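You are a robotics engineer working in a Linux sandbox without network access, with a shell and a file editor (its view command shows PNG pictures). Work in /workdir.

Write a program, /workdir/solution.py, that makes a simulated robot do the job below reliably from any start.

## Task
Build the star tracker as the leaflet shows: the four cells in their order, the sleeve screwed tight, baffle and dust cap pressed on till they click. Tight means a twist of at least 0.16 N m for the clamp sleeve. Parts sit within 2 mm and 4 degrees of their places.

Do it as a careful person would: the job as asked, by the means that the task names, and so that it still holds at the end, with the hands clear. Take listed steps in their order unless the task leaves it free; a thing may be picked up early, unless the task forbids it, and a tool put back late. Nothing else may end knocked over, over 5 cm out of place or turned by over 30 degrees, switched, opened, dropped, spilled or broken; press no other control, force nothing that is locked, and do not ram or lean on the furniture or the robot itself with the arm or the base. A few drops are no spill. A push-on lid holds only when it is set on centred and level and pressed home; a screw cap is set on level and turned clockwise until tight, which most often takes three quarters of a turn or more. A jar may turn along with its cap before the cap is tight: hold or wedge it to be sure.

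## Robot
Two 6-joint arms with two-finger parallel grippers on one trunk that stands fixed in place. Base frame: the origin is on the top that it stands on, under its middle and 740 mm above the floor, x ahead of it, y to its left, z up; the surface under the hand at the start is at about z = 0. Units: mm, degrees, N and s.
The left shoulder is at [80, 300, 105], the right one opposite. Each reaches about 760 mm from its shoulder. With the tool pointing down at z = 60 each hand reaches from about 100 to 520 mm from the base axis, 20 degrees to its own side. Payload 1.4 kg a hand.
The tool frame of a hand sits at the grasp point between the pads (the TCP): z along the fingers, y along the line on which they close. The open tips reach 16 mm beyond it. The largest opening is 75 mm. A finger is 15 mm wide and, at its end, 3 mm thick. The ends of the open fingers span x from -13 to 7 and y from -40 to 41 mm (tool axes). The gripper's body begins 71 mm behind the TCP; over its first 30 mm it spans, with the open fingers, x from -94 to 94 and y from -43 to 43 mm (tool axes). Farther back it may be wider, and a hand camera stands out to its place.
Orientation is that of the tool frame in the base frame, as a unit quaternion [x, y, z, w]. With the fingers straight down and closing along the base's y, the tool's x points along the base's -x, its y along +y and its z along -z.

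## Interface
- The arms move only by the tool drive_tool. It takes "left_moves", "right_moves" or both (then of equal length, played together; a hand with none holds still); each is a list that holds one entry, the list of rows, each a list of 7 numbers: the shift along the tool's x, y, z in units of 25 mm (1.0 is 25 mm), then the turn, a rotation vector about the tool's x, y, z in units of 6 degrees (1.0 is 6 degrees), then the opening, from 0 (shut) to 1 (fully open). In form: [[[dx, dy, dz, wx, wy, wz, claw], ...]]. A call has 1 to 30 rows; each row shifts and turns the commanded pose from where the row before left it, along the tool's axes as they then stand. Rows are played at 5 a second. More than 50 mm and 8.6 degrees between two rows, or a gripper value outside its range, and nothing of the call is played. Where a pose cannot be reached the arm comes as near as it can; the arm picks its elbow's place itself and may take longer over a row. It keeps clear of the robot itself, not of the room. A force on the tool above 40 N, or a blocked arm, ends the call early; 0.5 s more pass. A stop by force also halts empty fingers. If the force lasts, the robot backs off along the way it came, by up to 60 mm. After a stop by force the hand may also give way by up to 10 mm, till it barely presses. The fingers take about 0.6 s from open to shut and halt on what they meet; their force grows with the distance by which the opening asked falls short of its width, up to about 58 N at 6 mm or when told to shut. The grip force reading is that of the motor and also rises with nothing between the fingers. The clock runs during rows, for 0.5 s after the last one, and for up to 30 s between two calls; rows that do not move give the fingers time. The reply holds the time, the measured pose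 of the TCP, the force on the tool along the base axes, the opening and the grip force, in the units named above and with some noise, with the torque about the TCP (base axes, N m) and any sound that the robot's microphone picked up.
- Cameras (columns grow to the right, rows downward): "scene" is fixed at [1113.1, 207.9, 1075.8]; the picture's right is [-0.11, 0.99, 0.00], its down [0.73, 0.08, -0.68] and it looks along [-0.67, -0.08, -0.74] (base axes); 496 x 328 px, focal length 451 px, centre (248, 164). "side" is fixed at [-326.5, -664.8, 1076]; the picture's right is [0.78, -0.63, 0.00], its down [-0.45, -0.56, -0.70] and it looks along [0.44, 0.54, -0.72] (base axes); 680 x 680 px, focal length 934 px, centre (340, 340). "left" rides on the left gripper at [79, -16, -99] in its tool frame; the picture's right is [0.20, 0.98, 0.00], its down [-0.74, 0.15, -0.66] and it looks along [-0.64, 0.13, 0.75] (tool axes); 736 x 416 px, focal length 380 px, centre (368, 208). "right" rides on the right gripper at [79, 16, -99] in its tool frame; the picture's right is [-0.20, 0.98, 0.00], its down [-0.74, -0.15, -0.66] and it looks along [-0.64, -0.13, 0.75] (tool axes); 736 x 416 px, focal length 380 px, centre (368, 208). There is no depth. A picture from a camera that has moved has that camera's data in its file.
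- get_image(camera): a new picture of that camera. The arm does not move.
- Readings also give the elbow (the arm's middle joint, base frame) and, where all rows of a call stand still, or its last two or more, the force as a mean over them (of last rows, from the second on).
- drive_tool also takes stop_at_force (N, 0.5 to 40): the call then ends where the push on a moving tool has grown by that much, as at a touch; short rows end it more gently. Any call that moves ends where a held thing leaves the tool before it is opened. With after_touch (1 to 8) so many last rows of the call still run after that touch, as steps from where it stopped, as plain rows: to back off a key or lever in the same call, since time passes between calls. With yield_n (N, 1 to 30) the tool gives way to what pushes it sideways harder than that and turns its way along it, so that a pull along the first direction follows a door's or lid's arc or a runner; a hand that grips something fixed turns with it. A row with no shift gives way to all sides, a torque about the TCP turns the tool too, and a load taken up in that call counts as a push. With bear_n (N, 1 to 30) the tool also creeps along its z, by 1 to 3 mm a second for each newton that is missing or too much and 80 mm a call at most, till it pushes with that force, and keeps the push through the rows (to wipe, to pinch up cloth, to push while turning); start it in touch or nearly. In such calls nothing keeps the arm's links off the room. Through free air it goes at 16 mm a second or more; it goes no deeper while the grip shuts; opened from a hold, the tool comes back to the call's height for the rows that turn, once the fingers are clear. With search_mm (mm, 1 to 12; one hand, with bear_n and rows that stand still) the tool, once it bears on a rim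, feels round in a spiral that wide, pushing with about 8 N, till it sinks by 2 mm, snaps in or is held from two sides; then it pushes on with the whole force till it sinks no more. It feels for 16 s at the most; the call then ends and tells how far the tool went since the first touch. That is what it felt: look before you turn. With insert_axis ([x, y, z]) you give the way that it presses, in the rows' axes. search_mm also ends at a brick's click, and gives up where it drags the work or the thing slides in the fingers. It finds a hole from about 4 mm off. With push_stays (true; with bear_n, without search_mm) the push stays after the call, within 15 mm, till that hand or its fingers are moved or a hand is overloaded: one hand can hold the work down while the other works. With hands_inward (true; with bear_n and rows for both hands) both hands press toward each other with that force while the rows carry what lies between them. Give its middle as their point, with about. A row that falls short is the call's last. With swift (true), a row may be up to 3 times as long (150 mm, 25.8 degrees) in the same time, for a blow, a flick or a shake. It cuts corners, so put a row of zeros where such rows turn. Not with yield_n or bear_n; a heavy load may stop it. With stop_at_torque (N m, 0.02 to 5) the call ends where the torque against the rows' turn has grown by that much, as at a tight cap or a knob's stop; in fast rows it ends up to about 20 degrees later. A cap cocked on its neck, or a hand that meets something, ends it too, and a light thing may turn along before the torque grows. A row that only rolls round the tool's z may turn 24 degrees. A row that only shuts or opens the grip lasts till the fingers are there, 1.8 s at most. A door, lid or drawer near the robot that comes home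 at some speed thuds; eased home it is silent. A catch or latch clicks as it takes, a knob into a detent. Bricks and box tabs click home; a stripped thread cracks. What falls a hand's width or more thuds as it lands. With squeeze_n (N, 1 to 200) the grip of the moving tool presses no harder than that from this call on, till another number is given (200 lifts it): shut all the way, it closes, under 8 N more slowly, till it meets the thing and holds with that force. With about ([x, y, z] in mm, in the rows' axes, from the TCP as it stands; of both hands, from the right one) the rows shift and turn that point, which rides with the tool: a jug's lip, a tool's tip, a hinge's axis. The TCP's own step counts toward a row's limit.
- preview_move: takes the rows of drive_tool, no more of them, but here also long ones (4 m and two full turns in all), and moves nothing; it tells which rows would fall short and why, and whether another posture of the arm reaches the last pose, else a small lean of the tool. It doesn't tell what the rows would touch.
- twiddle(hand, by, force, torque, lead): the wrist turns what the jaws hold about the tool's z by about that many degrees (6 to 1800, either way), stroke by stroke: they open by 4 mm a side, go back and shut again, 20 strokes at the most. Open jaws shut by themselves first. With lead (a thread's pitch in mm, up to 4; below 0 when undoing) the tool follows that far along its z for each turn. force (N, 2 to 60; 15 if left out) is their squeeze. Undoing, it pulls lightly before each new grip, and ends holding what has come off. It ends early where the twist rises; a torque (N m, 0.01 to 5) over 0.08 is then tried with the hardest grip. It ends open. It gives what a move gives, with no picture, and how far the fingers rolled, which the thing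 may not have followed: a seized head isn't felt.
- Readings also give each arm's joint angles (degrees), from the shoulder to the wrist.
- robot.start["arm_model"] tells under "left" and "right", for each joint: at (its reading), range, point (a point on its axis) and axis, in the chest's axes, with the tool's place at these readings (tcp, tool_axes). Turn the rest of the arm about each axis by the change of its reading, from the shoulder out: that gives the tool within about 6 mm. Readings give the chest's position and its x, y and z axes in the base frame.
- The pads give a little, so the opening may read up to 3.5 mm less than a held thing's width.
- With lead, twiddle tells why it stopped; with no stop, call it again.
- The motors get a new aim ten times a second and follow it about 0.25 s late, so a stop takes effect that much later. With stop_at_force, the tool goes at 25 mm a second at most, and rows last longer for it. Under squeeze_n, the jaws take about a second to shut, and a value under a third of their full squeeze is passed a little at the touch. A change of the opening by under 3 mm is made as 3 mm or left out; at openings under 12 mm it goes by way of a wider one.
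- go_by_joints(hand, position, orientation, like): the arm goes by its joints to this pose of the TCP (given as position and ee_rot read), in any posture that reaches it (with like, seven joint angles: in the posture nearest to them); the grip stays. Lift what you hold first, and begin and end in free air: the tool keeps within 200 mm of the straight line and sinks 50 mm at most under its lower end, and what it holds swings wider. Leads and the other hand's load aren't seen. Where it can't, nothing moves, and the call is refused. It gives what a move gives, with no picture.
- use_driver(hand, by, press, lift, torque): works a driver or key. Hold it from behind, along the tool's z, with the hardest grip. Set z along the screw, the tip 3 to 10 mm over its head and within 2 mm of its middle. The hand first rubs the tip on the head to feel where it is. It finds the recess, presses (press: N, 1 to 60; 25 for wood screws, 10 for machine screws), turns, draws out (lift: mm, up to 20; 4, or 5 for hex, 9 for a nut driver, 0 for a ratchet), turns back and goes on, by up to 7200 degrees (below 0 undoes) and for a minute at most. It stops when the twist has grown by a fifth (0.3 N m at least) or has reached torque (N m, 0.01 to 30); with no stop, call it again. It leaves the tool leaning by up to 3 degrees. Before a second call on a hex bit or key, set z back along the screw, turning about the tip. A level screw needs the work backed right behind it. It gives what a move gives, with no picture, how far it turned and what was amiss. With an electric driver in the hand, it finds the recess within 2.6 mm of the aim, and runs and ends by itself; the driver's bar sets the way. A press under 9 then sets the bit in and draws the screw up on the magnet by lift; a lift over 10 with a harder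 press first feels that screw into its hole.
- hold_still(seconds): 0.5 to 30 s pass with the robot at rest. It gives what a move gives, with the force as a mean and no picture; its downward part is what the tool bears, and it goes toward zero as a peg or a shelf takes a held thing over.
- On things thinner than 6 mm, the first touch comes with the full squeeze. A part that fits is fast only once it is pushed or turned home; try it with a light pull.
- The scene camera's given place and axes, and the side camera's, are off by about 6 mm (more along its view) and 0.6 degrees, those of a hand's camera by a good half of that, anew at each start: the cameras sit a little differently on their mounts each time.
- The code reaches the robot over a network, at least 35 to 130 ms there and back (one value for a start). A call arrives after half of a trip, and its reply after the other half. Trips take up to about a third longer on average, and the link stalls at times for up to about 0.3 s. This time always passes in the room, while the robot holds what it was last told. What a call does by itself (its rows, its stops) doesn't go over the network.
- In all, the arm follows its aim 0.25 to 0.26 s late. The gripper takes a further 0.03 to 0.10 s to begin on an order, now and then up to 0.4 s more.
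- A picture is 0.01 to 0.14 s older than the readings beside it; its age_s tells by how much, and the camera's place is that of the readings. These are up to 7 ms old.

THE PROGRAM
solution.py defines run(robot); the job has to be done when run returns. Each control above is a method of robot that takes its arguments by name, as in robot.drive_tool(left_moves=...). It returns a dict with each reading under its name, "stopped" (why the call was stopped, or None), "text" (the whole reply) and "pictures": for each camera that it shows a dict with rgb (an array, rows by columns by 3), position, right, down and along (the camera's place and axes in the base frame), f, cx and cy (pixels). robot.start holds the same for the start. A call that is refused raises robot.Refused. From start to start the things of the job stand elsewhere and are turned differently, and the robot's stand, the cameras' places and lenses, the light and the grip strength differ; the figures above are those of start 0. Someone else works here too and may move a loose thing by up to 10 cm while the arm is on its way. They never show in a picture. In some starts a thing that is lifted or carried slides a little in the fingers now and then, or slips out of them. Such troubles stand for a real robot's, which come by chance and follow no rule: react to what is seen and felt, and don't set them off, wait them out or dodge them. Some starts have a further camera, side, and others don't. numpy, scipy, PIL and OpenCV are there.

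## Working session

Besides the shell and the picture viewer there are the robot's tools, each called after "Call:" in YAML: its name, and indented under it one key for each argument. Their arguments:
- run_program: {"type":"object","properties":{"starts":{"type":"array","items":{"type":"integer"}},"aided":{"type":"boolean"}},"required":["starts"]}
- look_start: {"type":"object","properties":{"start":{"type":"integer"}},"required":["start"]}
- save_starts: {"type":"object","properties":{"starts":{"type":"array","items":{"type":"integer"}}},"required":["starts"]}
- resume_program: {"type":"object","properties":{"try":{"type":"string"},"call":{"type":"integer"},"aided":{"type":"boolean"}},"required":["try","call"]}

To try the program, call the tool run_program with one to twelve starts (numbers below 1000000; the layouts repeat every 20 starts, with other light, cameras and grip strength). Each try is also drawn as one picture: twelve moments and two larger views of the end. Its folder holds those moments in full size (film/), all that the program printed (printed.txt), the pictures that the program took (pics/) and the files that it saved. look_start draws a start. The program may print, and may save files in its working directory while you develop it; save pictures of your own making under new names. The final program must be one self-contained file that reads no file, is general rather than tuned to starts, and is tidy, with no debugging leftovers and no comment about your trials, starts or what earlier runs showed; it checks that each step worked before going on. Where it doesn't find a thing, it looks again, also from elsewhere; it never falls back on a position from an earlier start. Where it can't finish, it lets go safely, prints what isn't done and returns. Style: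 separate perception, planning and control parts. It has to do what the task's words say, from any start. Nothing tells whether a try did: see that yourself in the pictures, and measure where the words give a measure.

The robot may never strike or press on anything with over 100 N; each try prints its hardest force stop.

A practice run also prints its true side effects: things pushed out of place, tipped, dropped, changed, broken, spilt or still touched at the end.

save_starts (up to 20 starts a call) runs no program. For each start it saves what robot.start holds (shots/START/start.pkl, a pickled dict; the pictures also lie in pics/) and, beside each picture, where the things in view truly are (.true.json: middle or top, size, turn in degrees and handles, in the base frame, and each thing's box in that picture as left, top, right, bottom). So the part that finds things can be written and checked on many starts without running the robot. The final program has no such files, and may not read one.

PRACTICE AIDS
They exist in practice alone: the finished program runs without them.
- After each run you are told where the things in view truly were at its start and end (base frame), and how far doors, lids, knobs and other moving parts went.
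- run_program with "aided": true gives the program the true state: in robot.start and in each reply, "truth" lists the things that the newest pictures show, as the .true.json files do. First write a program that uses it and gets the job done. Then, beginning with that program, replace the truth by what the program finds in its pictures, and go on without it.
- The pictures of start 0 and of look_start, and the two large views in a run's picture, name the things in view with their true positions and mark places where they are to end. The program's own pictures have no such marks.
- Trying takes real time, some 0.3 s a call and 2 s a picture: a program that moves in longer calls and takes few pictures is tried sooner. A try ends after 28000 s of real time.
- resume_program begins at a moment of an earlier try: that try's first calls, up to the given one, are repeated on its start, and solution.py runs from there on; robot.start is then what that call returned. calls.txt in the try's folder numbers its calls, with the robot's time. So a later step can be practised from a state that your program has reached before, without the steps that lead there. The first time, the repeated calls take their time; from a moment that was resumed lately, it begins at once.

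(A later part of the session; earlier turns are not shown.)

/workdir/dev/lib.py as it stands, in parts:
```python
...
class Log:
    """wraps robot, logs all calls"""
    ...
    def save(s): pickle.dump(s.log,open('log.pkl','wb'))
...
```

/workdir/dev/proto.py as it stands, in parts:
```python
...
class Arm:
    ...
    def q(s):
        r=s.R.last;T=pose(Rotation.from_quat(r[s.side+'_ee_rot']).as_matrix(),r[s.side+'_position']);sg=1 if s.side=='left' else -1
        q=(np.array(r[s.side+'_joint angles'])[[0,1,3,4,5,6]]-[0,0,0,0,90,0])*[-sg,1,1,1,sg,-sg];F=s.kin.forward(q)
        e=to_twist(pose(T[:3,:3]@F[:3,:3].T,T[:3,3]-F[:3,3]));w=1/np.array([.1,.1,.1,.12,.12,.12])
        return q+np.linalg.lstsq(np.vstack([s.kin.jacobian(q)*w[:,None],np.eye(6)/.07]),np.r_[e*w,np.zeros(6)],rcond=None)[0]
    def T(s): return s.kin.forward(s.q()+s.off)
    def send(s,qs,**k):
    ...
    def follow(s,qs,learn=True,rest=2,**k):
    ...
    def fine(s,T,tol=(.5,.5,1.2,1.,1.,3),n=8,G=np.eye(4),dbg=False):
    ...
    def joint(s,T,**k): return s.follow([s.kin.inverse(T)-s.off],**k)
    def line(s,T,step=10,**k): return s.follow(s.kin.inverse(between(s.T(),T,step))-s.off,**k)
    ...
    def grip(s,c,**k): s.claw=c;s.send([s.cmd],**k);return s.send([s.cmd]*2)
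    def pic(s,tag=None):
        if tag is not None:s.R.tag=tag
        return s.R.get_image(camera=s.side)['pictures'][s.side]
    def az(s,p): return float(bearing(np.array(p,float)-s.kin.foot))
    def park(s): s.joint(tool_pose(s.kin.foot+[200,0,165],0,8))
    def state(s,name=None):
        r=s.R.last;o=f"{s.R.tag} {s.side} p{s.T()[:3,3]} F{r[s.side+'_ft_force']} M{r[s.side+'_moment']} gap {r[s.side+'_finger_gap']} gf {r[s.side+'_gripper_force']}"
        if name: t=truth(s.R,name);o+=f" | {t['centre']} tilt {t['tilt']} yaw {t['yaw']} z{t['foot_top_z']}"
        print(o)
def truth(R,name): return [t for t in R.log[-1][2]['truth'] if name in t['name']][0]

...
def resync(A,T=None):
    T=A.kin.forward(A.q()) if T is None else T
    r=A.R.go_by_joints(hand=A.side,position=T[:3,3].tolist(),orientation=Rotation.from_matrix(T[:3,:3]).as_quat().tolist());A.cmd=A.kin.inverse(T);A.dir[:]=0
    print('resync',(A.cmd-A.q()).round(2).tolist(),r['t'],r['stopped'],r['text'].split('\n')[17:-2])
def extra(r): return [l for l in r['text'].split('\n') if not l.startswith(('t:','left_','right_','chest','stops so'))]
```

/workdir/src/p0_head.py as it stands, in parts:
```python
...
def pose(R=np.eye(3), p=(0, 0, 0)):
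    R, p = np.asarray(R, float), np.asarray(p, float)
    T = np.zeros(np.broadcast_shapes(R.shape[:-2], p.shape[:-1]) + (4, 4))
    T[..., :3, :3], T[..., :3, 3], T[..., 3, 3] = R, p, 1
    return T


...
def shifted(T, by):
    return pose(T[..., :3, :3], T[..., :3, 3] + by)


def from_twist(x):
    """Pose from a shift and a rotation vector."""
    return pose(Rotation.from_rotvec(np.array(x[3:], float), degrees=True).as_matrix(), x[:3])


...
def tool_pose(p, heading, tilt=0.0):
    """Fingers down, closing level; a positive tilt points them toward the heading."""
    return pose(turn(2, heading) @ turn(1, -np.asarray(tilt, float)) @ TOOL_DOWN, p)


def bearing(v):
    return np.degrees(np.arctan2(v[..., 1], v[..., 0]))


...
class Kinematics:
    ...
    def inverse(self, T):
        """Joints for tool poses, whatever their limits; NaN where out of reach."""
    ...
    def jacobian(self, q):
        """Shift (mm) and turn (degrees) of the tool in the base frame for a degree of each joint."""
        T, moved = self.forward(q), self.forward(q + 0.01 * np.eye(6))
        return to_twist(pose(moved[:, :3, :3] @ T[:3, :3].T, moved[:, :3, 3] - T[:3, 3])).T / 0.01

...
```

View /workdir/dev/v/a.png

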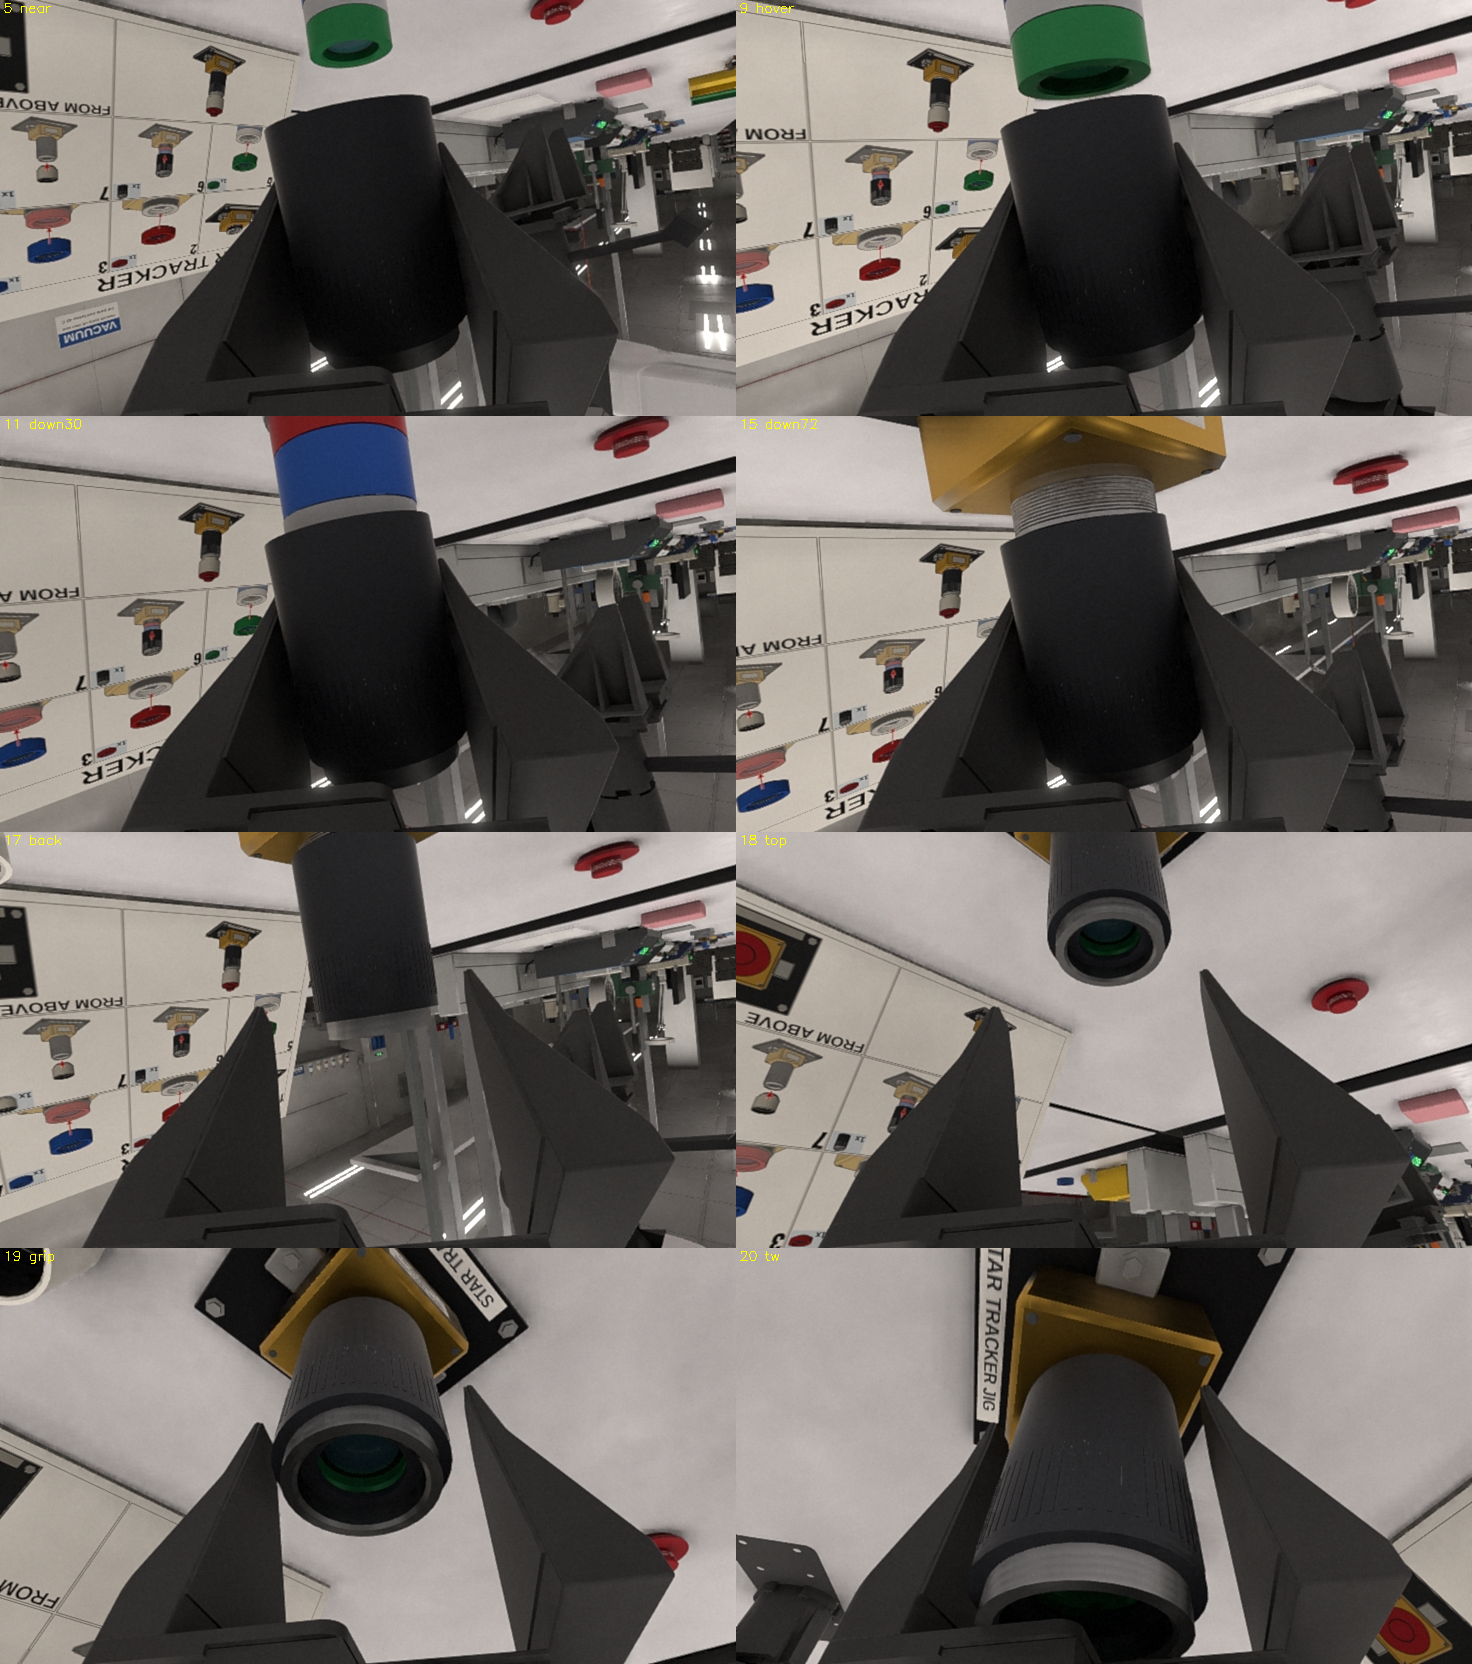

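```bash
cd /workdir; cat > solution.py <<'E'
import sys;sys.path.insert(0,'/workdir/dev')
from proto import *
def run(robot):
    sys.stdout=open('out.txt','w',buffering=1)
    R=Log(robot);L=Arm(R,'left');Q=Arm(R,'right')
    try:
        B=np.array([280.3,20.3,0.]);az=Q.az(B);z=112
        resync(Q,tool_pose(B+[-10,-15,180],az,20));Q.pic('top');Q.state('sleeve');assert truth(R,'sleeve')['tilt']<3
        P=lambda h,dz=0:tool_pose(B+[0,0,z+dz],az+h,15)
        Q.line(P(0,30));Q.line(P(0));at=0
        def arc(a,b,**k):
            hs=np.linspace(a,b,int(abs(a-b)/5)+2)[1:];return Q.follow(Q.kin.inverse(np.array([P(h) for h in hs]))-Q.off,**k)
        for s in range(9):
            arc(at,45);at=45;Q.fine(P(45),(.8,.8,2,2,2,5),n=2);Q.grip(0,squeeze_n=40);print('stroke',s);big=False
            while at>-45:
                r=arc(at,at-15,learn=False);at-=15;Q.pic();t=truth(R,'sleeve')
                print(at,round(float(bearing(-Q.T()[:3,0])-az),1),'lag',(Q.cmd-Q.q()).round(1),'F',r['right_ft_force'],'M',r['right_moment'],r['right_finger_gap'],t['yaw'],t['centre'],t['tilt'],t['foot_top_z'],extra(r)[:-1])
                if abs(r['right_moment'][2])>.6 or r['stopped']:big=True;break
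            Q.grip(1)
            if big:break
    except AssertionError: print('lost')
    finally: R.save()
E
```

```text
(no output)
```

Call:
resume_program:
  try: "014_start8"
  call: 181
  aided: true

```text
start 8: the program ran to its end; ended at 438 s after 166 calls; force stops 0; side effects: none; picture: runs/015_start8/film.png
truly, at the start (base frame, mm): filter cell middle [157.0, -86.0, 9.0], turned -26.0 degrees; thick lens cell middle [305.0, 164.0, 13.0], turned 146.0 degrees; aperture cell middle [67.0, 104.0, 8.0], turned 106.0 degrees; thin lens cell middle [227.0, 153.0, 10.0], turned 166.0 degrees; clamp sleeve middle [437.0, -13.0, 28.0], turned 167.0 degrees; light baffle middle [342.0, -121.0, 28.0], turned -145.0 degrees; dust cap middle [254.0, 371.0, 12.0], turned -12.0 degrees; leaflet middle [608.0, -14.0, 133.0], turned -91.0 degrees
truly, at the end (base frame, mm): filter cell middle [280.0, 20.0, 66.0], turned -35.0 degrees; thick lens cell middle [280.0, 20.0, 82.0], turned 125.0 degrees; aperture cell middle [281.0, 21.0, 97.0], turned 96.0 degrees; thin lens cell middle [281.0, 21.0, 110.0], turned 155.0 degrees; clamp sleeve middle [280.0, 20.0, 93.0], turned 134.0 degrees; light baffle middle [342.0, -121.0, 28.0], turned -145.0 degrees; dust cap middle [254.0, 371.0, 12.0], turned -12.0 degrees; leaflet middle [608.0, -14.0, 133.0], turned -91.0 degrees
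```

```bash
cd /workdir; cat runs/015_start8/out.txt | cut -c1-250
```

```text
resync [0.35, -0.2, 0.97, -1.8, -0.89, -0.26] 234.4 None []
top right p[266.3   9.2 182.1] F[1.4, 1.3, 2.1] M[-0.08, 0.09, 0.02] gap 74.5 gf 0.0 | [280.0, 20.0, 95.0] tilt 0 yaw -139.0 z[56.0, 135.0]
stroke 0
30 30.2 lag [-0.2 -1.   0.9 -1.3 -1.5  1. ] F [2.4, 5.3, 4.4] M [-0.1, 0.09, 0.09] 54.6 -152.0 [280.0, 20.0, 95.0] 0 [56.0, 135.0] []
15 15.3 lag [-0.2 -0.7  1.1 -1.4 -1.4  1. ] F [0.2, 3.9, 3.3] M [-0.01, -0.37, 0.1] 54.6 -167.0 [280.0, 20.0, 95.0] 0 [56.0, 135.0] []
0 0.0 lag [-0.3 -0.7  1.1 -1.3 -1.2  0.8] F [1.2, 4.0, 3.7] M [-0.15, -0.19, 0.13] 54.6 178.0 [280.0, 20.0, 95.0] 0 [56.0, 135.0] []
-15 -14.7 lag [-0.3 -0.7 -0.7  1.1 -1.2  1.1] F [0.1, 2.5, 0.4] M [-0.15, -0.05, 0.12] 54.6 163.0 [280.0, 20.0, 95.0] 0 [56.0, 134.0] []
-30 -30.0 lag [-0.3  1.4 -1.1  1.5 -0.9  0.9] F [-2.7, -2.1, -0.2] M [-0.35, -0.17, 0.06] 54.6 148.0 [280.0, 20.0, 95.0] 0 [56.0, 134.0] []
-45 -44.6 lag [-0.3  1.4 -1.   1.5 -0.8  1.2] F [-2.8, -1.5, 0.3] M [-0.49, -0.08, 0.05] 54.6 133.0 [280.0, 20.0, 95.0] 0 [56.0, 134.0] []
stroke 1
30 30.2 lag [-0.3 -1.4  0.8 -1.3 -1.2  0.9] F [3.2, 4.7, 2.4] M [-0.2, 0.32, 0.14] 54.6 119.0 [280.0, 20.0, 95.0] 0 [56.0, 134.0] []
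15 15.1 lag [-0.3 -1.4  0.9 -1.2 -1.2  0.7] F [4.4, 5.1, 3.9] M [-0.24, 0.35, 0.07] 54.6 104.0 [280.0, 20.0, 95.0] 0 [56.0, 134.0] []
0 0.2 lag [-0.3 -1.4  0.8 -1.1 -1.3  1. ] F [1.2, 3.4, 0.5] M [0.02, -0.02, 0.09] 54.6 89.0 [280.0, 20.0, 95.0] 0 [56.0, 134.0] []
-15 -14.7 lag [-0.3 -1.3  0.8  1.5 -1.2  1.1] F [2.9, 4.2, 1.4] M [-0.11, 0.05, 0.09] 54.6 74.0 [280.0, 20.0, 95.0] 0 [56.0, 134.0] []
-30 -29.8 lag [-0.3  1.5 -1.3  2.  -1.1  1. ] F [-3.5, -3.1, 0.2] M [-0.41, -0.1, 0.08] 54.6 59.0 [280.0, 20.0, 95.0] 0 [56.0, 134.0] []
-45 -45.0 lag [-0.3  1.4 -1.2  2.  -0.9  0.8] F [-3.3, -3.6, 0.7] M [-0.21, -0.07, 0.1] 54.6 44.0 [280.0, 20.0, 95.0] 0 [56.0, 134.0] []
stroke 2
30 30.0 lag [-0.3 -1.4  0.8 -1.5 -1.1  0.8] F [3.8, 4.3, 3.3] M [-0.11, 0.01, 0.13] 54.6 29.0 [280.0, 20.0, 95.0] 0 [55.0, 134.0] []
15 15.1 lag [-0.3 -1.4  0.9 -1.5 -1.2  0.8] F [4.6, 4.8, 4.2] M [-0.28, 0.19, 0.08] 54.6 14.0 [280.0, 20.0, 95.0] 0 [55.0, 134.0] []
0 -0.0 lag [-0.2 -1.6  0.7 -1.4 -1.3  0.8] F [2.6, 5.1, 2.2] M [-0.09, 0.12, 0.09] 54.6 -1.0 [280.0, 20.0, 95.0] 0 [55.0, 134.0] []
-15 -15.0 lag [-0.2 -1.6 -1.   1.3 -1.3  0.8] F [1.1, 0.7, -2.2] M [-0.05, 0.21, 0.1] 54.6 -16.0 [280.0, 20.0, 95.0] 0 [55.0, 134.0] []
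-30 -30.0 lag [-0.3  1.3 -1.1  1.6 -1.3  0.8] F [-2.6, -1.9, 0.7] M [-0.24, 0.07, 0.09] 54.6 -31.0 [280.0, 20.0, 95.0] 0 [55.0, 134.0] []
-45 -44.9 lag [-0.2  1.1 -0.9  1.5 -1.4  0.9] F [-2.9, -3.5, -0.3] M [0.08, 0.0, 0.11] 54.6 -46.0 [280.0, 20.0, 95.0] 0 [55.0, 134.0] []
stroke 3
30 30.0 lag [-0.3 -1.6  1.  -1.8 -0.9  0.7] F [1.6, 3.9, 2.8] M [0.13, -0.2, 0.11] 54.6 -61.0 [280.0, 20.0, 95.0] 0 [55.0, 134.0] []
15 15.1 lag [-0.3 -1.7  1.  -1.9 -1.1  0.9] F [0.2, 2.3, 0.8] M [0.07, -0.26, 0.13] 54.6 -75.0 [280.0, 20.0, 95.0] 0 [55.0, 134.0] []
0 0.2 lag [-0.3 -1.6  0.9 -1.6 -1.2  0.9] F [1.6, 4.0, 2.8] M [-0.03, 0.08, 0.09] 54.6 -90.0 [280.0, 20.0, 94.0] 0 [55.0, 134.0] []
-15 -14.9 lag [-0.3 -1.4  0.6  1.4 -1.2  0.8] F [1.2, 4.3, 1.7] M [-0.23, -0.03, 0.12] 54.6 -106.0 [280.0, 20.0, 94.0] 0 [55.0, 134.0] []
-30 -29.8 lag [-0.3  1.1 -1.1  1.5 -1.3  1. ] F [-3.8, -3.9, -0.1] M [-0.17, -0.04, 0.09] 54.6 -120.0 [280.0, 20.0, 94.0] 0 [55.0, 134.0] []
-45 -44.9 lag [-0.3  1.3 -1.1  1.6 -1.2  0.8] F [-3.0, -3.6, -0.7] M [-0.24, 0.07, 0.09] 54.6 -136.0 [280.0, 20.0, 94.0] 0 [55.0, 134.0] []
stroke 4
30 30.2 lag [-0.3 -1.4  1.2 -1.7 -1.4  1. ] F [0.5, 2.3, 1.4] M [0.21, -0.47, 0.08] 54.6 -150.0 [280.0, 20.0, 94.0] 0 [55.0, 134.0] []
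15 15.1 lag [-0.2 -1.3  0.8 -1.3 -1.4  0.9] F [3.9, 5.0, 4.0] M [-0.2, 0.25, 0.09] 54.6 -165.0 [280.0, 20.0, 94.0] 0 [55.0, 134.0] []
0 -0.1 lag [-0.2 -1.1  0.8 -1.1 -1.4  0.8] F [2.7, 5.8, 3.6] M [-0.33, 0.23, 0.08] 54.6 180.0 [280.0, 20.0, 94.0] 0 [55.0, 134.0] []
-15 -15.2 lag [-0.3  1.2 -1.4  1.5 -1.2  0.6] F [-3.9, -3.5, 0.5] M [0.14, -0.22, 0.15] 54.6 164.0 [280.0, 20.0, 94.0] 0 [55.0, 133.0] []
-30 -30.2 lag [-0.3  1.2 -1.2  1.4 -1.1  0.7] F [-1.6, -3.6, -0.1] M [-0.06, 0.21, 0.06] 54.6 149.0 [280.0, 20.0, 94.0] 0 [55.0, 133.0] []
-45 -45.3 lag [-0.2  1.1 -1.2  1.3 -1.   0.6] F [-1.9, -5.3, 0.5] M [0.36, -0.01, 0.08] 54.6 134.0 [280.0, 20.0, 94.0] 0 [55.0, 133.0] []
stroke 5
30 30.0 lag [-0.3 -1.1  0.6 -1.2 -1.4  0.6] F [3.4, 2.4, 1.1] M [0.21, 0.06, 0.08] 54.6 120.0 [280.0, 20.0, 94.0] 0 [55.0, 133.0] []
15 14.9 lag [-0.3 -0.7  0.6 -1.2 -1.3  0.5] F [2.0, 4.8, 3.7] M [0.0, -0.07, 0.1] 54.6 104.0 [280.0, 20.0, 94.0] 0 [55.0, 133.0] []
0 0.2 lag [-0.2 -0.6  0.4 -1.1 -1.5  0.9] F [1.2, 4.6, 3.1] M [-0.06, -0.28, 0.08] 54.6 90.0 [280.0, 20.0, 94.0] 0 [55.0, 133.0] []
-15 -15.1 lag [-0.4  1.3 -1.5  1.5 -1.2  0.5] F [-4.1, -2.4, 0.1] M [-0.17, -0.01, 0.08] 54.6 75.0 [280.0, 20.0, 94.0] 0 [55.0, 133.0] []
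-30 -29.8 lag [-0.3  1.2 -1.6  1.6 -1.3  0.8] F [-3.3, -3.6, -0.3] M [-0.16, 0.14, 0.09] 54.6 60.0 [280.0, 20.0, 94.0] 0 [55.0, 133.0] []
-45 -44.8 lag [-0.3  1.4 -1.8  1.8 -1.2  0.9] F [-3.1, -1.9, -0.4] M [-0.58, 0.04, 0.07] 54.6 45.0 [280.0, 20.0, 94.0] 0 [55.0, 133.0] []
stroke 6
30 29.9 lag [-0.3 -1.1  0.7 -1.1 -1.5  0.4] F [5.7, 5.1, 3.6] M [-0.17, 0.47, 0.09] 54.6 30.0 [280.0, 20.0, 94.0] 0 [54.0, 133.0] []
15 15.0 lag [-0.2 -1.4  0.6 -1.1 -1.5  0.5] F [3.6, 4.5, 3.6] M [-0.12, 0.11, 0.11] 54.6 15.0 [280.0, 20.0, 94.0] 0 [54.0, 133.0] []
0 0.1 lag [-0.2 -1.3  0.4 -0.9 -1.5  0.7] F [1.7, 2.5, 0.3] M [0.15, -0.03, 0.08] 54.6 0.0 [280.0, 20.0, 94.0] 0 [54.0, 133.0] []
-15 -14.9 lag [-0.2  1.3 -1.6  2.1 -1.4  0.6] F [-3.0, -3.1, 0.9] M [-0.22, 0.09, 0.1] 54.6 -15.0 [280.0, 20.0, 94.0] 0 [54.0, 133.0] []
-30 -29.9 lag [-0.2  1.3 -1.9  2.3 -1.3  0.7] F [-3.1, -3.7, -0.1] M [-0.29, -0.04, 0.08] 54.6 -30.0 [280.0, 20.0, 94.0] 0 [54.0, 133.0] []
-45 -44.9 lag [ 0.1  1.2 -1.6  2.  -1.1  0.5] F [-2.0, -5.8, -0.6] M [0.39, -0.01, 0.09] 54.6 -45.0 [280.0, 20.0, 94.0] 0 [54.0, 133.0] []
stroke 7
30 30.2 lag [-0.3 -1.3  0.8 -1.1 -1.3  0.6] F [4.8, 6.0, 3.5] M [-0.33, 0.36, 0.06] 54.6 -61.0 [280.0, 20.0, 94.0] 0 [54.0, 133.0] []
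15 15.2 lag [-0.3 -1.4  0.8 -1.  -1.3  0.6] F [1.3, 3.7, 1.8] M [0.05, -0.33, 0.09] 54.6 -76.0 [280.0, 20.0, 94.0] 0 [54.0, 133.0] []
0 0.2 lag [-0.3 -1.3  0.6 -0.9 -1.2  0.6] F [1.9, 4.3, 1.8] M [-0.05, -0.14, 0.1] 54.6 -91.0 [280.0, 20.0, 93.0] 0 [54.0, 133.0] []
-15 -14.7 lag [-0.3  1.6 -1.5  2.1 -1.1  0.7] F [-4.0, -3.0, 0.5] M [-0.07, -0.04, 0.1] 54.6 -106.0 [280.0, 20.0, 93.0] 0 [54.0, 133.0] []
-30 -29.8 lag [-0.3  1.6 -1.6  2.2 -1.   0.7] F [-3.3, -2.7, 0.7] M [-0.27, -0.05, 0.06] 54.6 -121.0 [280.0, 20.0, 93.0] 0 [54.0, 133.0] []
-45 -44.9 lag [-0.4  1.5 -1.4  1.9 -0.8  0.6] F [-4.2, -6.2, 0.4] M [0.32, -0.04, 0.1] 54.6 -136.0 [280.0, 20.0, 93.0] 0 [54.0, 133.0] []
stroke 8
30 30.2 lag [-0.2 -1.2  0.6 -1.2 -1.3  0.7] F [3.6, 5.5, 2.9] M [-0.11, 0.27, 0.11] 54.6 -151.0 [280.0, 20.0, 93.0] 0 [54.0, 133.0] []
15 15.1 lag [-0.2 -1.2  0.3 -0.9 -1.4  0.7] F [3.4, 4.9, 3.1] M [-0.14, 0.28, 0.1] 54.6 -166.0 [280.0, 20.0, 93.0] 0 [54.0, 133.0] []
0 0.0 lag [-0.3  1.5 -1.6 -1.2 -1.3  0.5] F [-4.9, -5.3, 0.9] M [0.04, -0.33, 0.08] 54.6 179.0 [280.0, 20.0, 93.0] 0 [54.0, 133.0] []
-15 -14.8 lag [-0.3  1.5 -1.6  1.9 -1.3  0.7] F [-3.2, -3.0, -0.1] M [-0.11, -0.05, 0.07] 54.6 164.0 [280.0, 20.0, 93.0] 0 [54.0, 132.0] []
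-30 -29.8 lag [-0.3  1.8 -2.   2.2 -1.3  0.7] F [-3.0, -1.8, -0.1] M [-0.34, -0.06, 0.12] 54.6 149.0 [280.0, 20.0, 93.0] 0 [54.0, 132.0] []
-45 -45.0 lag [-0.3  1.6 -1.7  1.9 -1.2  0.6] F [-3.7, -5.0, 0.1] M [0.02, 0.08, 0.08] 54.6 134.0 [280.0, 20.0, 93.0] 0 [54.0, 132.0] []
```

```bash
cd /workdir; tail -1 runs/015_start8/calls.txt; cat > solution.py <<'E'
import sys;sys.path.insert(0,'/workdir/dev')
from proto import *
def run(robot):
    sys.stdout=open('out.txt','w',buffering=1)
    R=Log(robot);L=Arm(R,'left');Q=Arm(R,'right')
    try:
        B=np.array([280.3,20.3,0.]);az=Q.az(B);z=110
        P=lambda h,dz=0:tool_pose(B+[0,0,z+dz],az+h,15)
        resync(Q,P(-45,3));Q.pic('top');Q.state('sleeve');assert truth(R,'sleeve')['tilt']<3
        at=-45
        def arc(a,b,**k):
            hs=np.linspace(a,b,int(abs(a-b)/5)+2)[1:];return Q.follow(Q.kin.inverse(np.array([P(h) for h in hs]))-Q.off,**k)
        def show(r):
            t=truth(R,'sleeve');print(at,round(float(bearing(-Q.T()[:3,0])-az),1),'lag',(Q.cmd-Q.q()).round(1),'F',r['right_ft_force'],'M',r['right_moment'],r['right_finger_gap'],t['yaw'],t['centre'],t['tilt'],t['foot_top_z'],extra(r)[:-1])
        for s in range(14):
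            arc(at,45);at=45;Q.fine(P(45),(.8,.8,2,2,2,5),n=2);Q.grip(0,squeeze_n=40);print('stroke',s);big=False;step=10
            while at>-45:
                hs=np.linspace(at,at-step,3)[1:];qs=Q.kin.inverse(np.array([P(h) for h in hs]))-Q.off
                if step==10: r=Q.follow(qs,learn=False)
                else: r=Q.send([qs[-1]+lag]*3)
                at-=step
                if r['right_moment'][2]>.16 and step==10: step=2;lag=Q.cmd-qs[-1]
                if step==2 or at<=-45: Q.pic();show(r)
                if abs(r['right_moment'][2])>1.5 or r['stopped']:big=True;break
            Q.grip(1)
            if big or step==2:break
        Q.pic();show(R.last)
    except AssertionError: print('lost')
    finally: R.save()
E
```

```text
347 437.7 s drive_tool
```

Call:
resume_program:
  try: "015_start8"
  call: 347
  aided: true

```text
start 8: the program ran to its end; ended at 517 s after 62 calls; force stops 0; side effects: none; picture: runs/016_start8/film.png
truly, at the start (base frame, mm): filter cell middle [157.0, -86.0, 9.0], turned -26.0 degrees; thick lens cell middle [305.0, 164.0, 13.0], turned 146.0 degrees; aperture cell middle [67.0, 104.0, 8.0], turned 106.0 degrees; thin lens cell middle [227.0, 153.0, 10.0], turned 166.0 degrees; clamp sleeve middle [437.0, -13.0, 28.0], turned 167.0 degrees; light baffle middle [342.0, -121.0, 28.0], turned -145.0 degrees; dust cap middle [254.0, 371.0, 12.0], turned -12.0 degrees; leaflet middle [608.0, -14.0, 133.0], turned -91.0 degrees
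truly, at the end (base frame, mm): thin lens cell middle [281.0, 21.0, 110.0], turned 155.0 degrees; clamp sleeve middle [280.0, 20.0, 92.0], turned -134.0 degrees; light baffle middle [342.0, -121.0, 28.0], turned -145.0 degrees; dust cap middle [254.0, 371.0, 12.0], turned -12.0 degrees; leaflet middle [608.0, -14.0, 133.0], turned -91.0 degrees
```

```bash
cd /workdir; cat runs/016_start8/out.txt | cut -c1-250
```

```text
resync [0.31, -0.14, 0.14, -1.47, -1.14, -0.34] 438.5 None []
top right p[274.3  23.7 111.6] F[0.8, 0.7, 0.8] M[-0.07, 0.1, 0.03] gap 74.9 gf 0.0 | [280.0, 20.0, 93.0] tilt 0 yaw 134.0 z[54.0, 132.0]
stroke 0
-45 -44.9 lag [-0.3  1.4 -1.4  1.9 -1.1  1.2] F [-3.3, -1.8, -0.7] M [-0.5, -0.08, 0.07] 54.6 43.0 [280.0, 20.0, 93.0] 0 [54.0, 132.0] []
stroke 1
-45 -45.1 lag [-0.2  1.2 -1.7  1.6 -1.2  0.8] F [-4.4, -6.5, -0.7] M [0.32, -0.01, 0.06] 54.6 -47.0 [280.0, 20.0, 93.0] 0 [53.0, 132.0] []
stroke 2
-35 -33.4 lag [ 0.   1.3 -1.4  1.2 -1.7  1.8] F [-2.8, -7.3, -0.1] M [0.56, 0.17, 0.25] 54.6 -125.0 [280.0, 20.0, 92.0] 0 [53.0, 132.0] []
-37 -35.5 lag [ 0.   1.3 -1.4  1.3 -1.7  1.8] F [-2.7, -6.0, 0.3] M [0.34, 0.29, 0.29] 54.6 -127.0 [280.0, 20.0, 92.0] 0 [53.0, 132.0] []
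-39 -37.4 lag [ 0.   1.4 -1.5  1.3 -1.7  1.8] F [-2.6, -6.0, 0.2] M [0.31, 0.3, 0.3] 54.6 -129.0 [280.0, 20.0, 92.0] 0 [53.0, 132.0] []
-41 -39.2 lag [ 0.   1.5 -1.6  1.5 -1.7  2.1] F [-1.5, -5.0, 1.0] M [0.16, 0.23, 0.35] 54.6 -130.0 [280.0, 20.0, 92.0] 0 [53.0, 132.0] []
-43 -41.0 lag [ 0.   1.6 -1.8  1.7 -1.8  2.3] F [-1.0, -4.4, -0.3] M [0.04, 0.21, 0.36] 54.6 -132.0 [280.0, 20.0, 92.0] 0 [53.0, 132.0] []
-45 -43.1 lag [ 0.   1.7 -1.9  1.8 -1.7  2.2] F [-2.4, -4.2, -0.2] M [-0.07, 0.16, 0.38] 54.6 -134.0 [280.0, 20.0, 92.0] 0 [53.0, 132.0] []
-45 -44.9 lag [-0.   1.6 -1.9  1.9 -0.8  0.4] F [-2.9, -4.1, -2.3] M [0.07, 0.02, 0.04] 74.9 -134.0 [280.0, 20.0, 92.0] 0 [53.0, 132.0] []
```

```bash
cd /workdir; tail -1 runs/016_start8/calls.txt; cat > solution.py <<'E'
import sys;sys.path.insert(0,'/workdir/dev')
from proto import *
def run(robot):
    sys.stdout=open('out.txt','w',buffering=1)
    R=Log(robot);L=Arm(R,'left');Q=Arm(R,'right')
    try:
        B=np.array([280.3,20.3,0.]);az=Q.az(B);z=110
        P=lambda h,dz=0:tool_pose(B+[0,0,z+dz],az+h,15)
        resync(Q,P(-45,3));Q.pic('top');Q.state('sleeve');assert truth(R,'sleeve')['tilt']<3
        at=-45
        def arc(a,b,**k):
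            hs=np.linspace(a,b,int(abs(a-b)/5)+2)[1:];return Q.follow(Q.kin.inverse(np.array([P(h) for h in hs]))-Q.off,**k)
        def show(r):
            t=truth(R,'sleeve');print(at,round(float(bearing(-Q.T()[:3,0])-az),1),'lag',(Q.cmd-Q.q()).round(1),'F',r['right_ft_force'],'M',r['right_moment'],r['right_finger_gap'],t['yaw'],t['centre'],t['tilt'],t['foot_top_z'],extra(r)[:-1])
        arc(at,45);at=45;Q.fine(P(45),(.8,.8,2,2,2,5),n=2);Q.grip(0,squeeze_n=40)
        while at>-45:
            r=Q.send([Q.kin.inverse(P(at-4))-Q.off+[-.3,0,0,0,-1.2,.8]]*3);at-=4;show(r)
            if r['stopped']:break
        Q.grip(1)
    except AssertionError: print('lost')
    finally: R.save()
E
```

```text
409 516.9 s get_image
```

Call:
resume_program:
  try: "016_start8"
  call: 409
  aided: true

```text
start 8: the program ran to its end; ended at 548 s after 21 calls; force stops 0; side effects: none; picture: runs/017_start8/film.png
truly, at the start (base frame, mm): filter cell middle [157.0, -86.0, 9.0], turned -26.0 degrees; thick lens cell middle [305.0, 164.0, 13.0], turned 146.0 degrees; aperture cell middle [67.0, 104.0, 8.0], turned 106.0 degrees; thin lens cell middle [227.0, 153.0, 10.0], turned 166.0 degrees; clamp sleeve middle [437.0, -13.0, 28.0], turned 167.0 degrees; light baffle middle [342.0, -121.0, 28.0], turned -145.0 degrees; dust cap middle [254.0, 371.0, 12.0], turned -12.0 degrees; leaflet middle [608.0, -14.0, 133.0], turned -91.0 degrees
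truly, at the end (base frame, mm): thin lens cell middle [281.0, 21.0, 110.0], turned 155.0 degrees; clamp sleeve middle [280.0, 20.0, 92.0], turned -138.0 degrees; light baffle middle [342.0, -121.0, 28.0], turned -145.0 degrees; dust cap middle [254.0, 371.0, 12.0], turned -12.0 degrees; leaflet middle [608.0, -14.0, 133.0], turned -91.0 degrees
```

```bash
cd /workdir; cat runs/017_start8/out.txt | cut -c1-250
```

```text
resync [0.24, -0.14, -0.24, -0.86, -1.05, -0.35] 517.7 None []
top right p[274.7  24.7 110. ] F[-0.8, -1.8, -1.0] M[-0.01, 0.06, 0.02] gap 74.9 gf 0.0 | [280.0, 20.0, 92.0] tilt 0 yaw -134.0 z[53.0, 132.0]
41 42.7 lag [-0.4 -0.1  0.4 -0.8 -1.3  2.5] F [1.1, 1.4, 0.9] M [0.21, -0.36, 0.33] 54.6 -138.0 [280.0, 20.0, 92.0] 0 [53.0, 132.0] []
37 41.9 lag [-0.4 -0.3  0.7 -1.4 -1.9  5.6] F [2.1, 0.7, 3.0] M [-0.01, 0.1, 0.92] 54.6 -139.0 [280.0, 20.0, 92.0] 0 [53.0, 132.0] []
33 40.2 lag [-0.4 -0.5  0.9 -1.7 -2.5  7.8] F [3.7, 2.9, 3.4] M [-0.14, 0.3, 1.33] 54.6 -139.0 [280.0, 20.0, 92.0] 0 [53.0, 132.0] []
29 34.3 lag [-0.4 -0.6  1.1 -1.1 -2.6  5.8] F [3.4, 3.3, 3.4] M [-0.14, 0.19, 0.98] 55.4 -139.0 [280.0, 20.0, 92.0] 0 [53.0, 132.0] []
25 30.0 lag [-0.5 -0.7  1.3 -0.7 -2.8  5.5] F [2.4, 3.8, 2.2] M [-0.05, 0.11, 0.77] 55.4 -139.0 [280.0, 20.0, 92.0] 0 [53.0, 132.0] []
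21 24.1 lag [-0.4 -0.8  1.3  0.2 -2.5  3.6] F [2.0, 4.6, 3.1] M [-0.08, 0.24, 0.59] 54.2 -139.0 [280.0, 20.0, 92.0] 0 [53.0, 132.0] []
17 20.9 lag [-0.5 -0.9  1.5  0.4 -2.8  4.3] F [2.8, 3.5, 0.8] M [-0.05, 0.22, 0.71] 54.2 -139.0 [280.0, 20.0, 92.0] 0 [53.0, 132.0] []
13 15.1 lag [-0.5 -0.9  1.5  1.2 -2.3  2.5] F [2.0, 6.4, 1.7] M [-0.12, -0.25, 0.37] 53.4 -139.0 [280.0, 20.0, 92.0] 0 [53.0, 132.0] []
9 10.4 lag [-0.5 -1.   1.4  1.8 -1.8  1.8] F [2.8, 4.9, 1.7] M [-0.08, 0.07, 0.23] 51.9 -139.0 [280.0, 20.0, 92.0] 0 [53.0, 132.0] []
5 7.7 lag [-0.5 -1.   1.4  2.2 -2.1  3.2] F [4.4, 4.8, 1.4] M [-0.04, 0.25, 0.47] 51.5 -139.0 [280.0, 20.0, 92.0] 0 [53.0, 132.0] []
1 3.9 lag [-0.4 -1.   1.4  2.7 -2.   3.4] F [4.1, 6.0, 1.7] M [-0.02, 0.18, 0.54] 50.3 -139.0 [280.0, 20.0, 92.0] 0 [53.0, 132.0] []
-3 -3.5 lag [-0.3 -1.   1.3  3.9 -0.7  0.4] F [5.1, 6.6, 1.2] M [-0.08, 0.12, 0.09] 46.4 -139.0 [280.0, 20.0, 92.0] 0 [53.0, 132.0] []
STOP stopped in row 3 (right hand): the held thing left the tool; the commanded pose is now the measured one top
-7 -8.2 lag [0. 0. 0. 0. 0. 0.] F [-0.6, -0.2, -0.4] M [0.01, -0.02, 0.01] 0.0 -138.0 [280.0, 20.0, 92.0] 0 [53.0, 132.0] ["right joints allow a turn about the tool's z of: [110.0, -130.0]"]
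```

```bash
cd /workdir
cat > dev/t12.py <<'E'
import sys;sys.path.insert(0,'/workdir/dev')
from proto import *
np.set_printoptions(precision=2)
class F:pass
for run,side in(('009','left'),('009','right'),('015','right')):
    log=pickle.load(open(f'/workdir/runs/{run}_start8/log.pkl','rb'));R=F();R.last=log[0][2];A=Arm(R,side);X=[];Y=[]
    meas=lambda r:pose(Rotation.from_quat(r[side+'_ee_rot']).as_matrix(),r[side+'_position']);T=meas(R.last)
    for n,k,r in log[1:]:
        if n=='go_by_joints':T=pose(Rotation.from_quat(k['orientation']).as_matrix(),k['position'])
        if n=='drive_tool' and side+'_moves' in k:
            for x in k[side+'_moves'][0]: T=T@from_twist(np.array(x[:6])*[25,25,25,6,6,6])
            R.last=r;q=A.q();J=A.kin.jacobian(q);J[:3]*=180/np.pi/1000
            X.append(np.radians(A.kin.inverse(T)-q));Y.append(J.T@np.r_[r[side+'_ft_force'],r[side+'_moment']])
    X=np.array(X);Y=np.array(Y)
    for j in range(6):
        c=np.polyfit(X[:,j],Y[:,j],1);print(run,side,j,c,np.std(Y[:,j]-np.polyval(c,X[:,j])).round(3),np.percentile(np.degrees(X[:,j]),[3,20,80,97]))
E
python3 dev/t12.py
```

```text
009 left 0 [-24.38  -0.01] 0.186 [-0.69 -0.46  0.25  0.49]
009 left 1 [-2.04 -0.16] 0.482 [-2.09 -1.67  1.25  2.22]
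009 left 2 [-52.93   0.23] 0.616 [-1.21  0.58  1.02  1.29]
009 left 3 [17.02  0.1 ] 0.675 [-1.88 -1.46 -1.01  1.13]
009 left 4 [-1.96  0.01] 0.14 [-0.94 -0.77  1.11  1.31]
009 left 5 [-2.95  0.01] 0.047 [-1.09 -0.56  0.97  1.07]
009 right 0 [-20.3   -0.02] 0.182 [-0.55 -0.41  0.22  0.25]
009 right 1 [-14.15  -0.45] 0.555 [-1.91 -1.63  1.42  2.02]
009 right 2 [-48.52  -0.5 ] 0.466 [-1.79  0.06  0.75  0.99]
009 right 3 [11.6 -0.2] 0.684 [-1.39 -1.26 -0.16  1.64]
009 right 4 [-3.91  0.03] 0.117 [-0.89 -0.68  0.8   0.95]
009 right 5 [-4.98  0.01] 0.035 [-0.84 -0.6   0.33  0.65]
015 right 0 [-42.17   0.05] 0.287 [-0.34 -0.31 -0.23  0.16]
015 right 1 [21.15 -0.27] 0.522 [-1.61 -1.15  1.42  1.57]
015 right 2 [-83.18  -0.51] 0.582 [-1.76 -1.46  0.63  1.04]
015 right 3 [42.    0.04] 0.589 [-1.58 -1.09  1.56  2.07]
015 right 4 [-1.52  0.03] 0.101 [-1.48 -1.28  0.71  1.16]
015 right 5 [-11.88   0.01] 0.093 [-1.01 -0.73  0.79  1.03]
```

```bash
cd /workdir; cat >> dev/proto.py <<'E'
KP=np.array([80,80,80,10,10,10.])
def bias(A,F):
    J=A.kin.jacobian(A.q());return np.degrees(J[:3].T@np.array(F,float)*180/np.pi/1000/KP)
E
cat > solution.py <<'E'
import sys;sys.path.insert(0,'/workdir/dev')
from proto import *
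def run(robot):
    sys.stdout=open('out.txt','w',buffering=1)
    R=Log(robot);L=Arm(R,'left');Q=Arm(R,'right')
    try:
        B=np.array([280.3,20.3,0.]);az=Q.az(B);z=110
        resync(Q,tool_pose(B+[0,0,113],az-45,15));Q.line(tool_pose(B+[0,0,170],az-45,20));Q.park()
        resync(L)
        for name,A,zg,top,tilt,gap in(('baffle',Q,40,132,20,50),('cap',L,20,180,22,20)):
            c=np.array({'baffle':[342,-121,0.],'cap':[254,371,0.]}[name]);az=A.az(c);G=tool_pose(c+[0,0,zg],az,tilt)
            A.joint(shifted(G,[0,0,70]));A.pic(name);A.line(G);A.fine(G,(1.2,1.2,1.5,1.5,1.5,4),n=3);A.pic(name+' at');A.grip(0,squeeze_n=40);A.state(name);assert R.last[A.side+'_finger_gap']>gap
            A.line(shifted(G,[0,0,top+20]),20);A.pic('held');A.state(name);az=A.az(B);H=tool_pose(B+[0,0,zg+top+20],az,tilt);A.joint(H);A.pic('near');A.state(name)
            for i in range(3):
                assert R.last[A.side+'_finger_gap']>gap
                t=truth(R,name);H=shifted(A.T(),np.r_[B[:2]-t['centre'][:2],top+4-t['foot_top_z'][0]]);A.fine(H,n=3);A.pic('hover');A.state(name)
            for d in(5,10,14):
                r=A.line(shifted(H,[0,0,-d]),4);A.pic(f'down{d}');A.state(name);print(extra(r)[:-1])
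                if r[A.side+'_ft_force'][2]>6:break
            q0=A.q();c0=A.cmd.copy()
            for F in(4,8,12,16,20,24,28,32):
                r=A.send([c0+bias(A,[0,0,-F])+A.q()-q0]*3) if 0 else A.send([c0+bias(A,[0,0,-F])]*3)
                print(F,'dq',(A.q()-q0).round(1),'lag',(A.cmd-A.q()).round(1),extra(r)[:-1]);A.state(name)
                if r['stopped'] or 'click' in r['text']:break
            A.pic('pressed');A.send([A.q()]*2);A.grip(1);A.line(A.T()@pose(p=[0,0,-45]));A.pic('after');A.state(name);A.park()
    except AssertionError: print('lost')
    finally: R.save()
E
```

```text
(no output)
```

Call:
resume_program:
  try: "016_start8"
  call: 409
  aided: true

```text
start 8: the program ran to its end; ended at 612 s after 85 calls; force stops 0; side effects: none; picture: runs/018_start8/film.png
truly, at the start (base frame, mm): filter cell middle [157.0, -86.0, 9.0], turned -26.0 degrees; thick lens cell middle [305.0, 164.0, 13.0], turned 146.0 degrees; aperture cell middle [67.0, 104.0, 8.0], turned 106.0 degrees; thin lens cell middle [227.0, 153.0, 10.0], turned 166.0 degrees; clamp sleeve middle [437.0, -13.0, 28.0], turned 167.0 degrees; light baffle middle [342.0, -121.0, 28.0], turned -145.0 degrees; dust cap middle [254.0, 371.0, 12.0], turned -12.0 degrees; leaflet middle [608.0, -14.0, 133.0], turned -91.0 degrees
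truly, at the end (base frame, mm): thin lens cell middle [281.0, 21.0, 110.0], turned 155.0 degrees; clamp sleeve middle [280.0, 20.0, 92.0], turned -134.0 degrees; light baffle middle [280.0, 20.0, 153.0], turned -110.0 degrees; dust cap middle [283.0, 16.0, 190.0], turned -90.0 degrees
```

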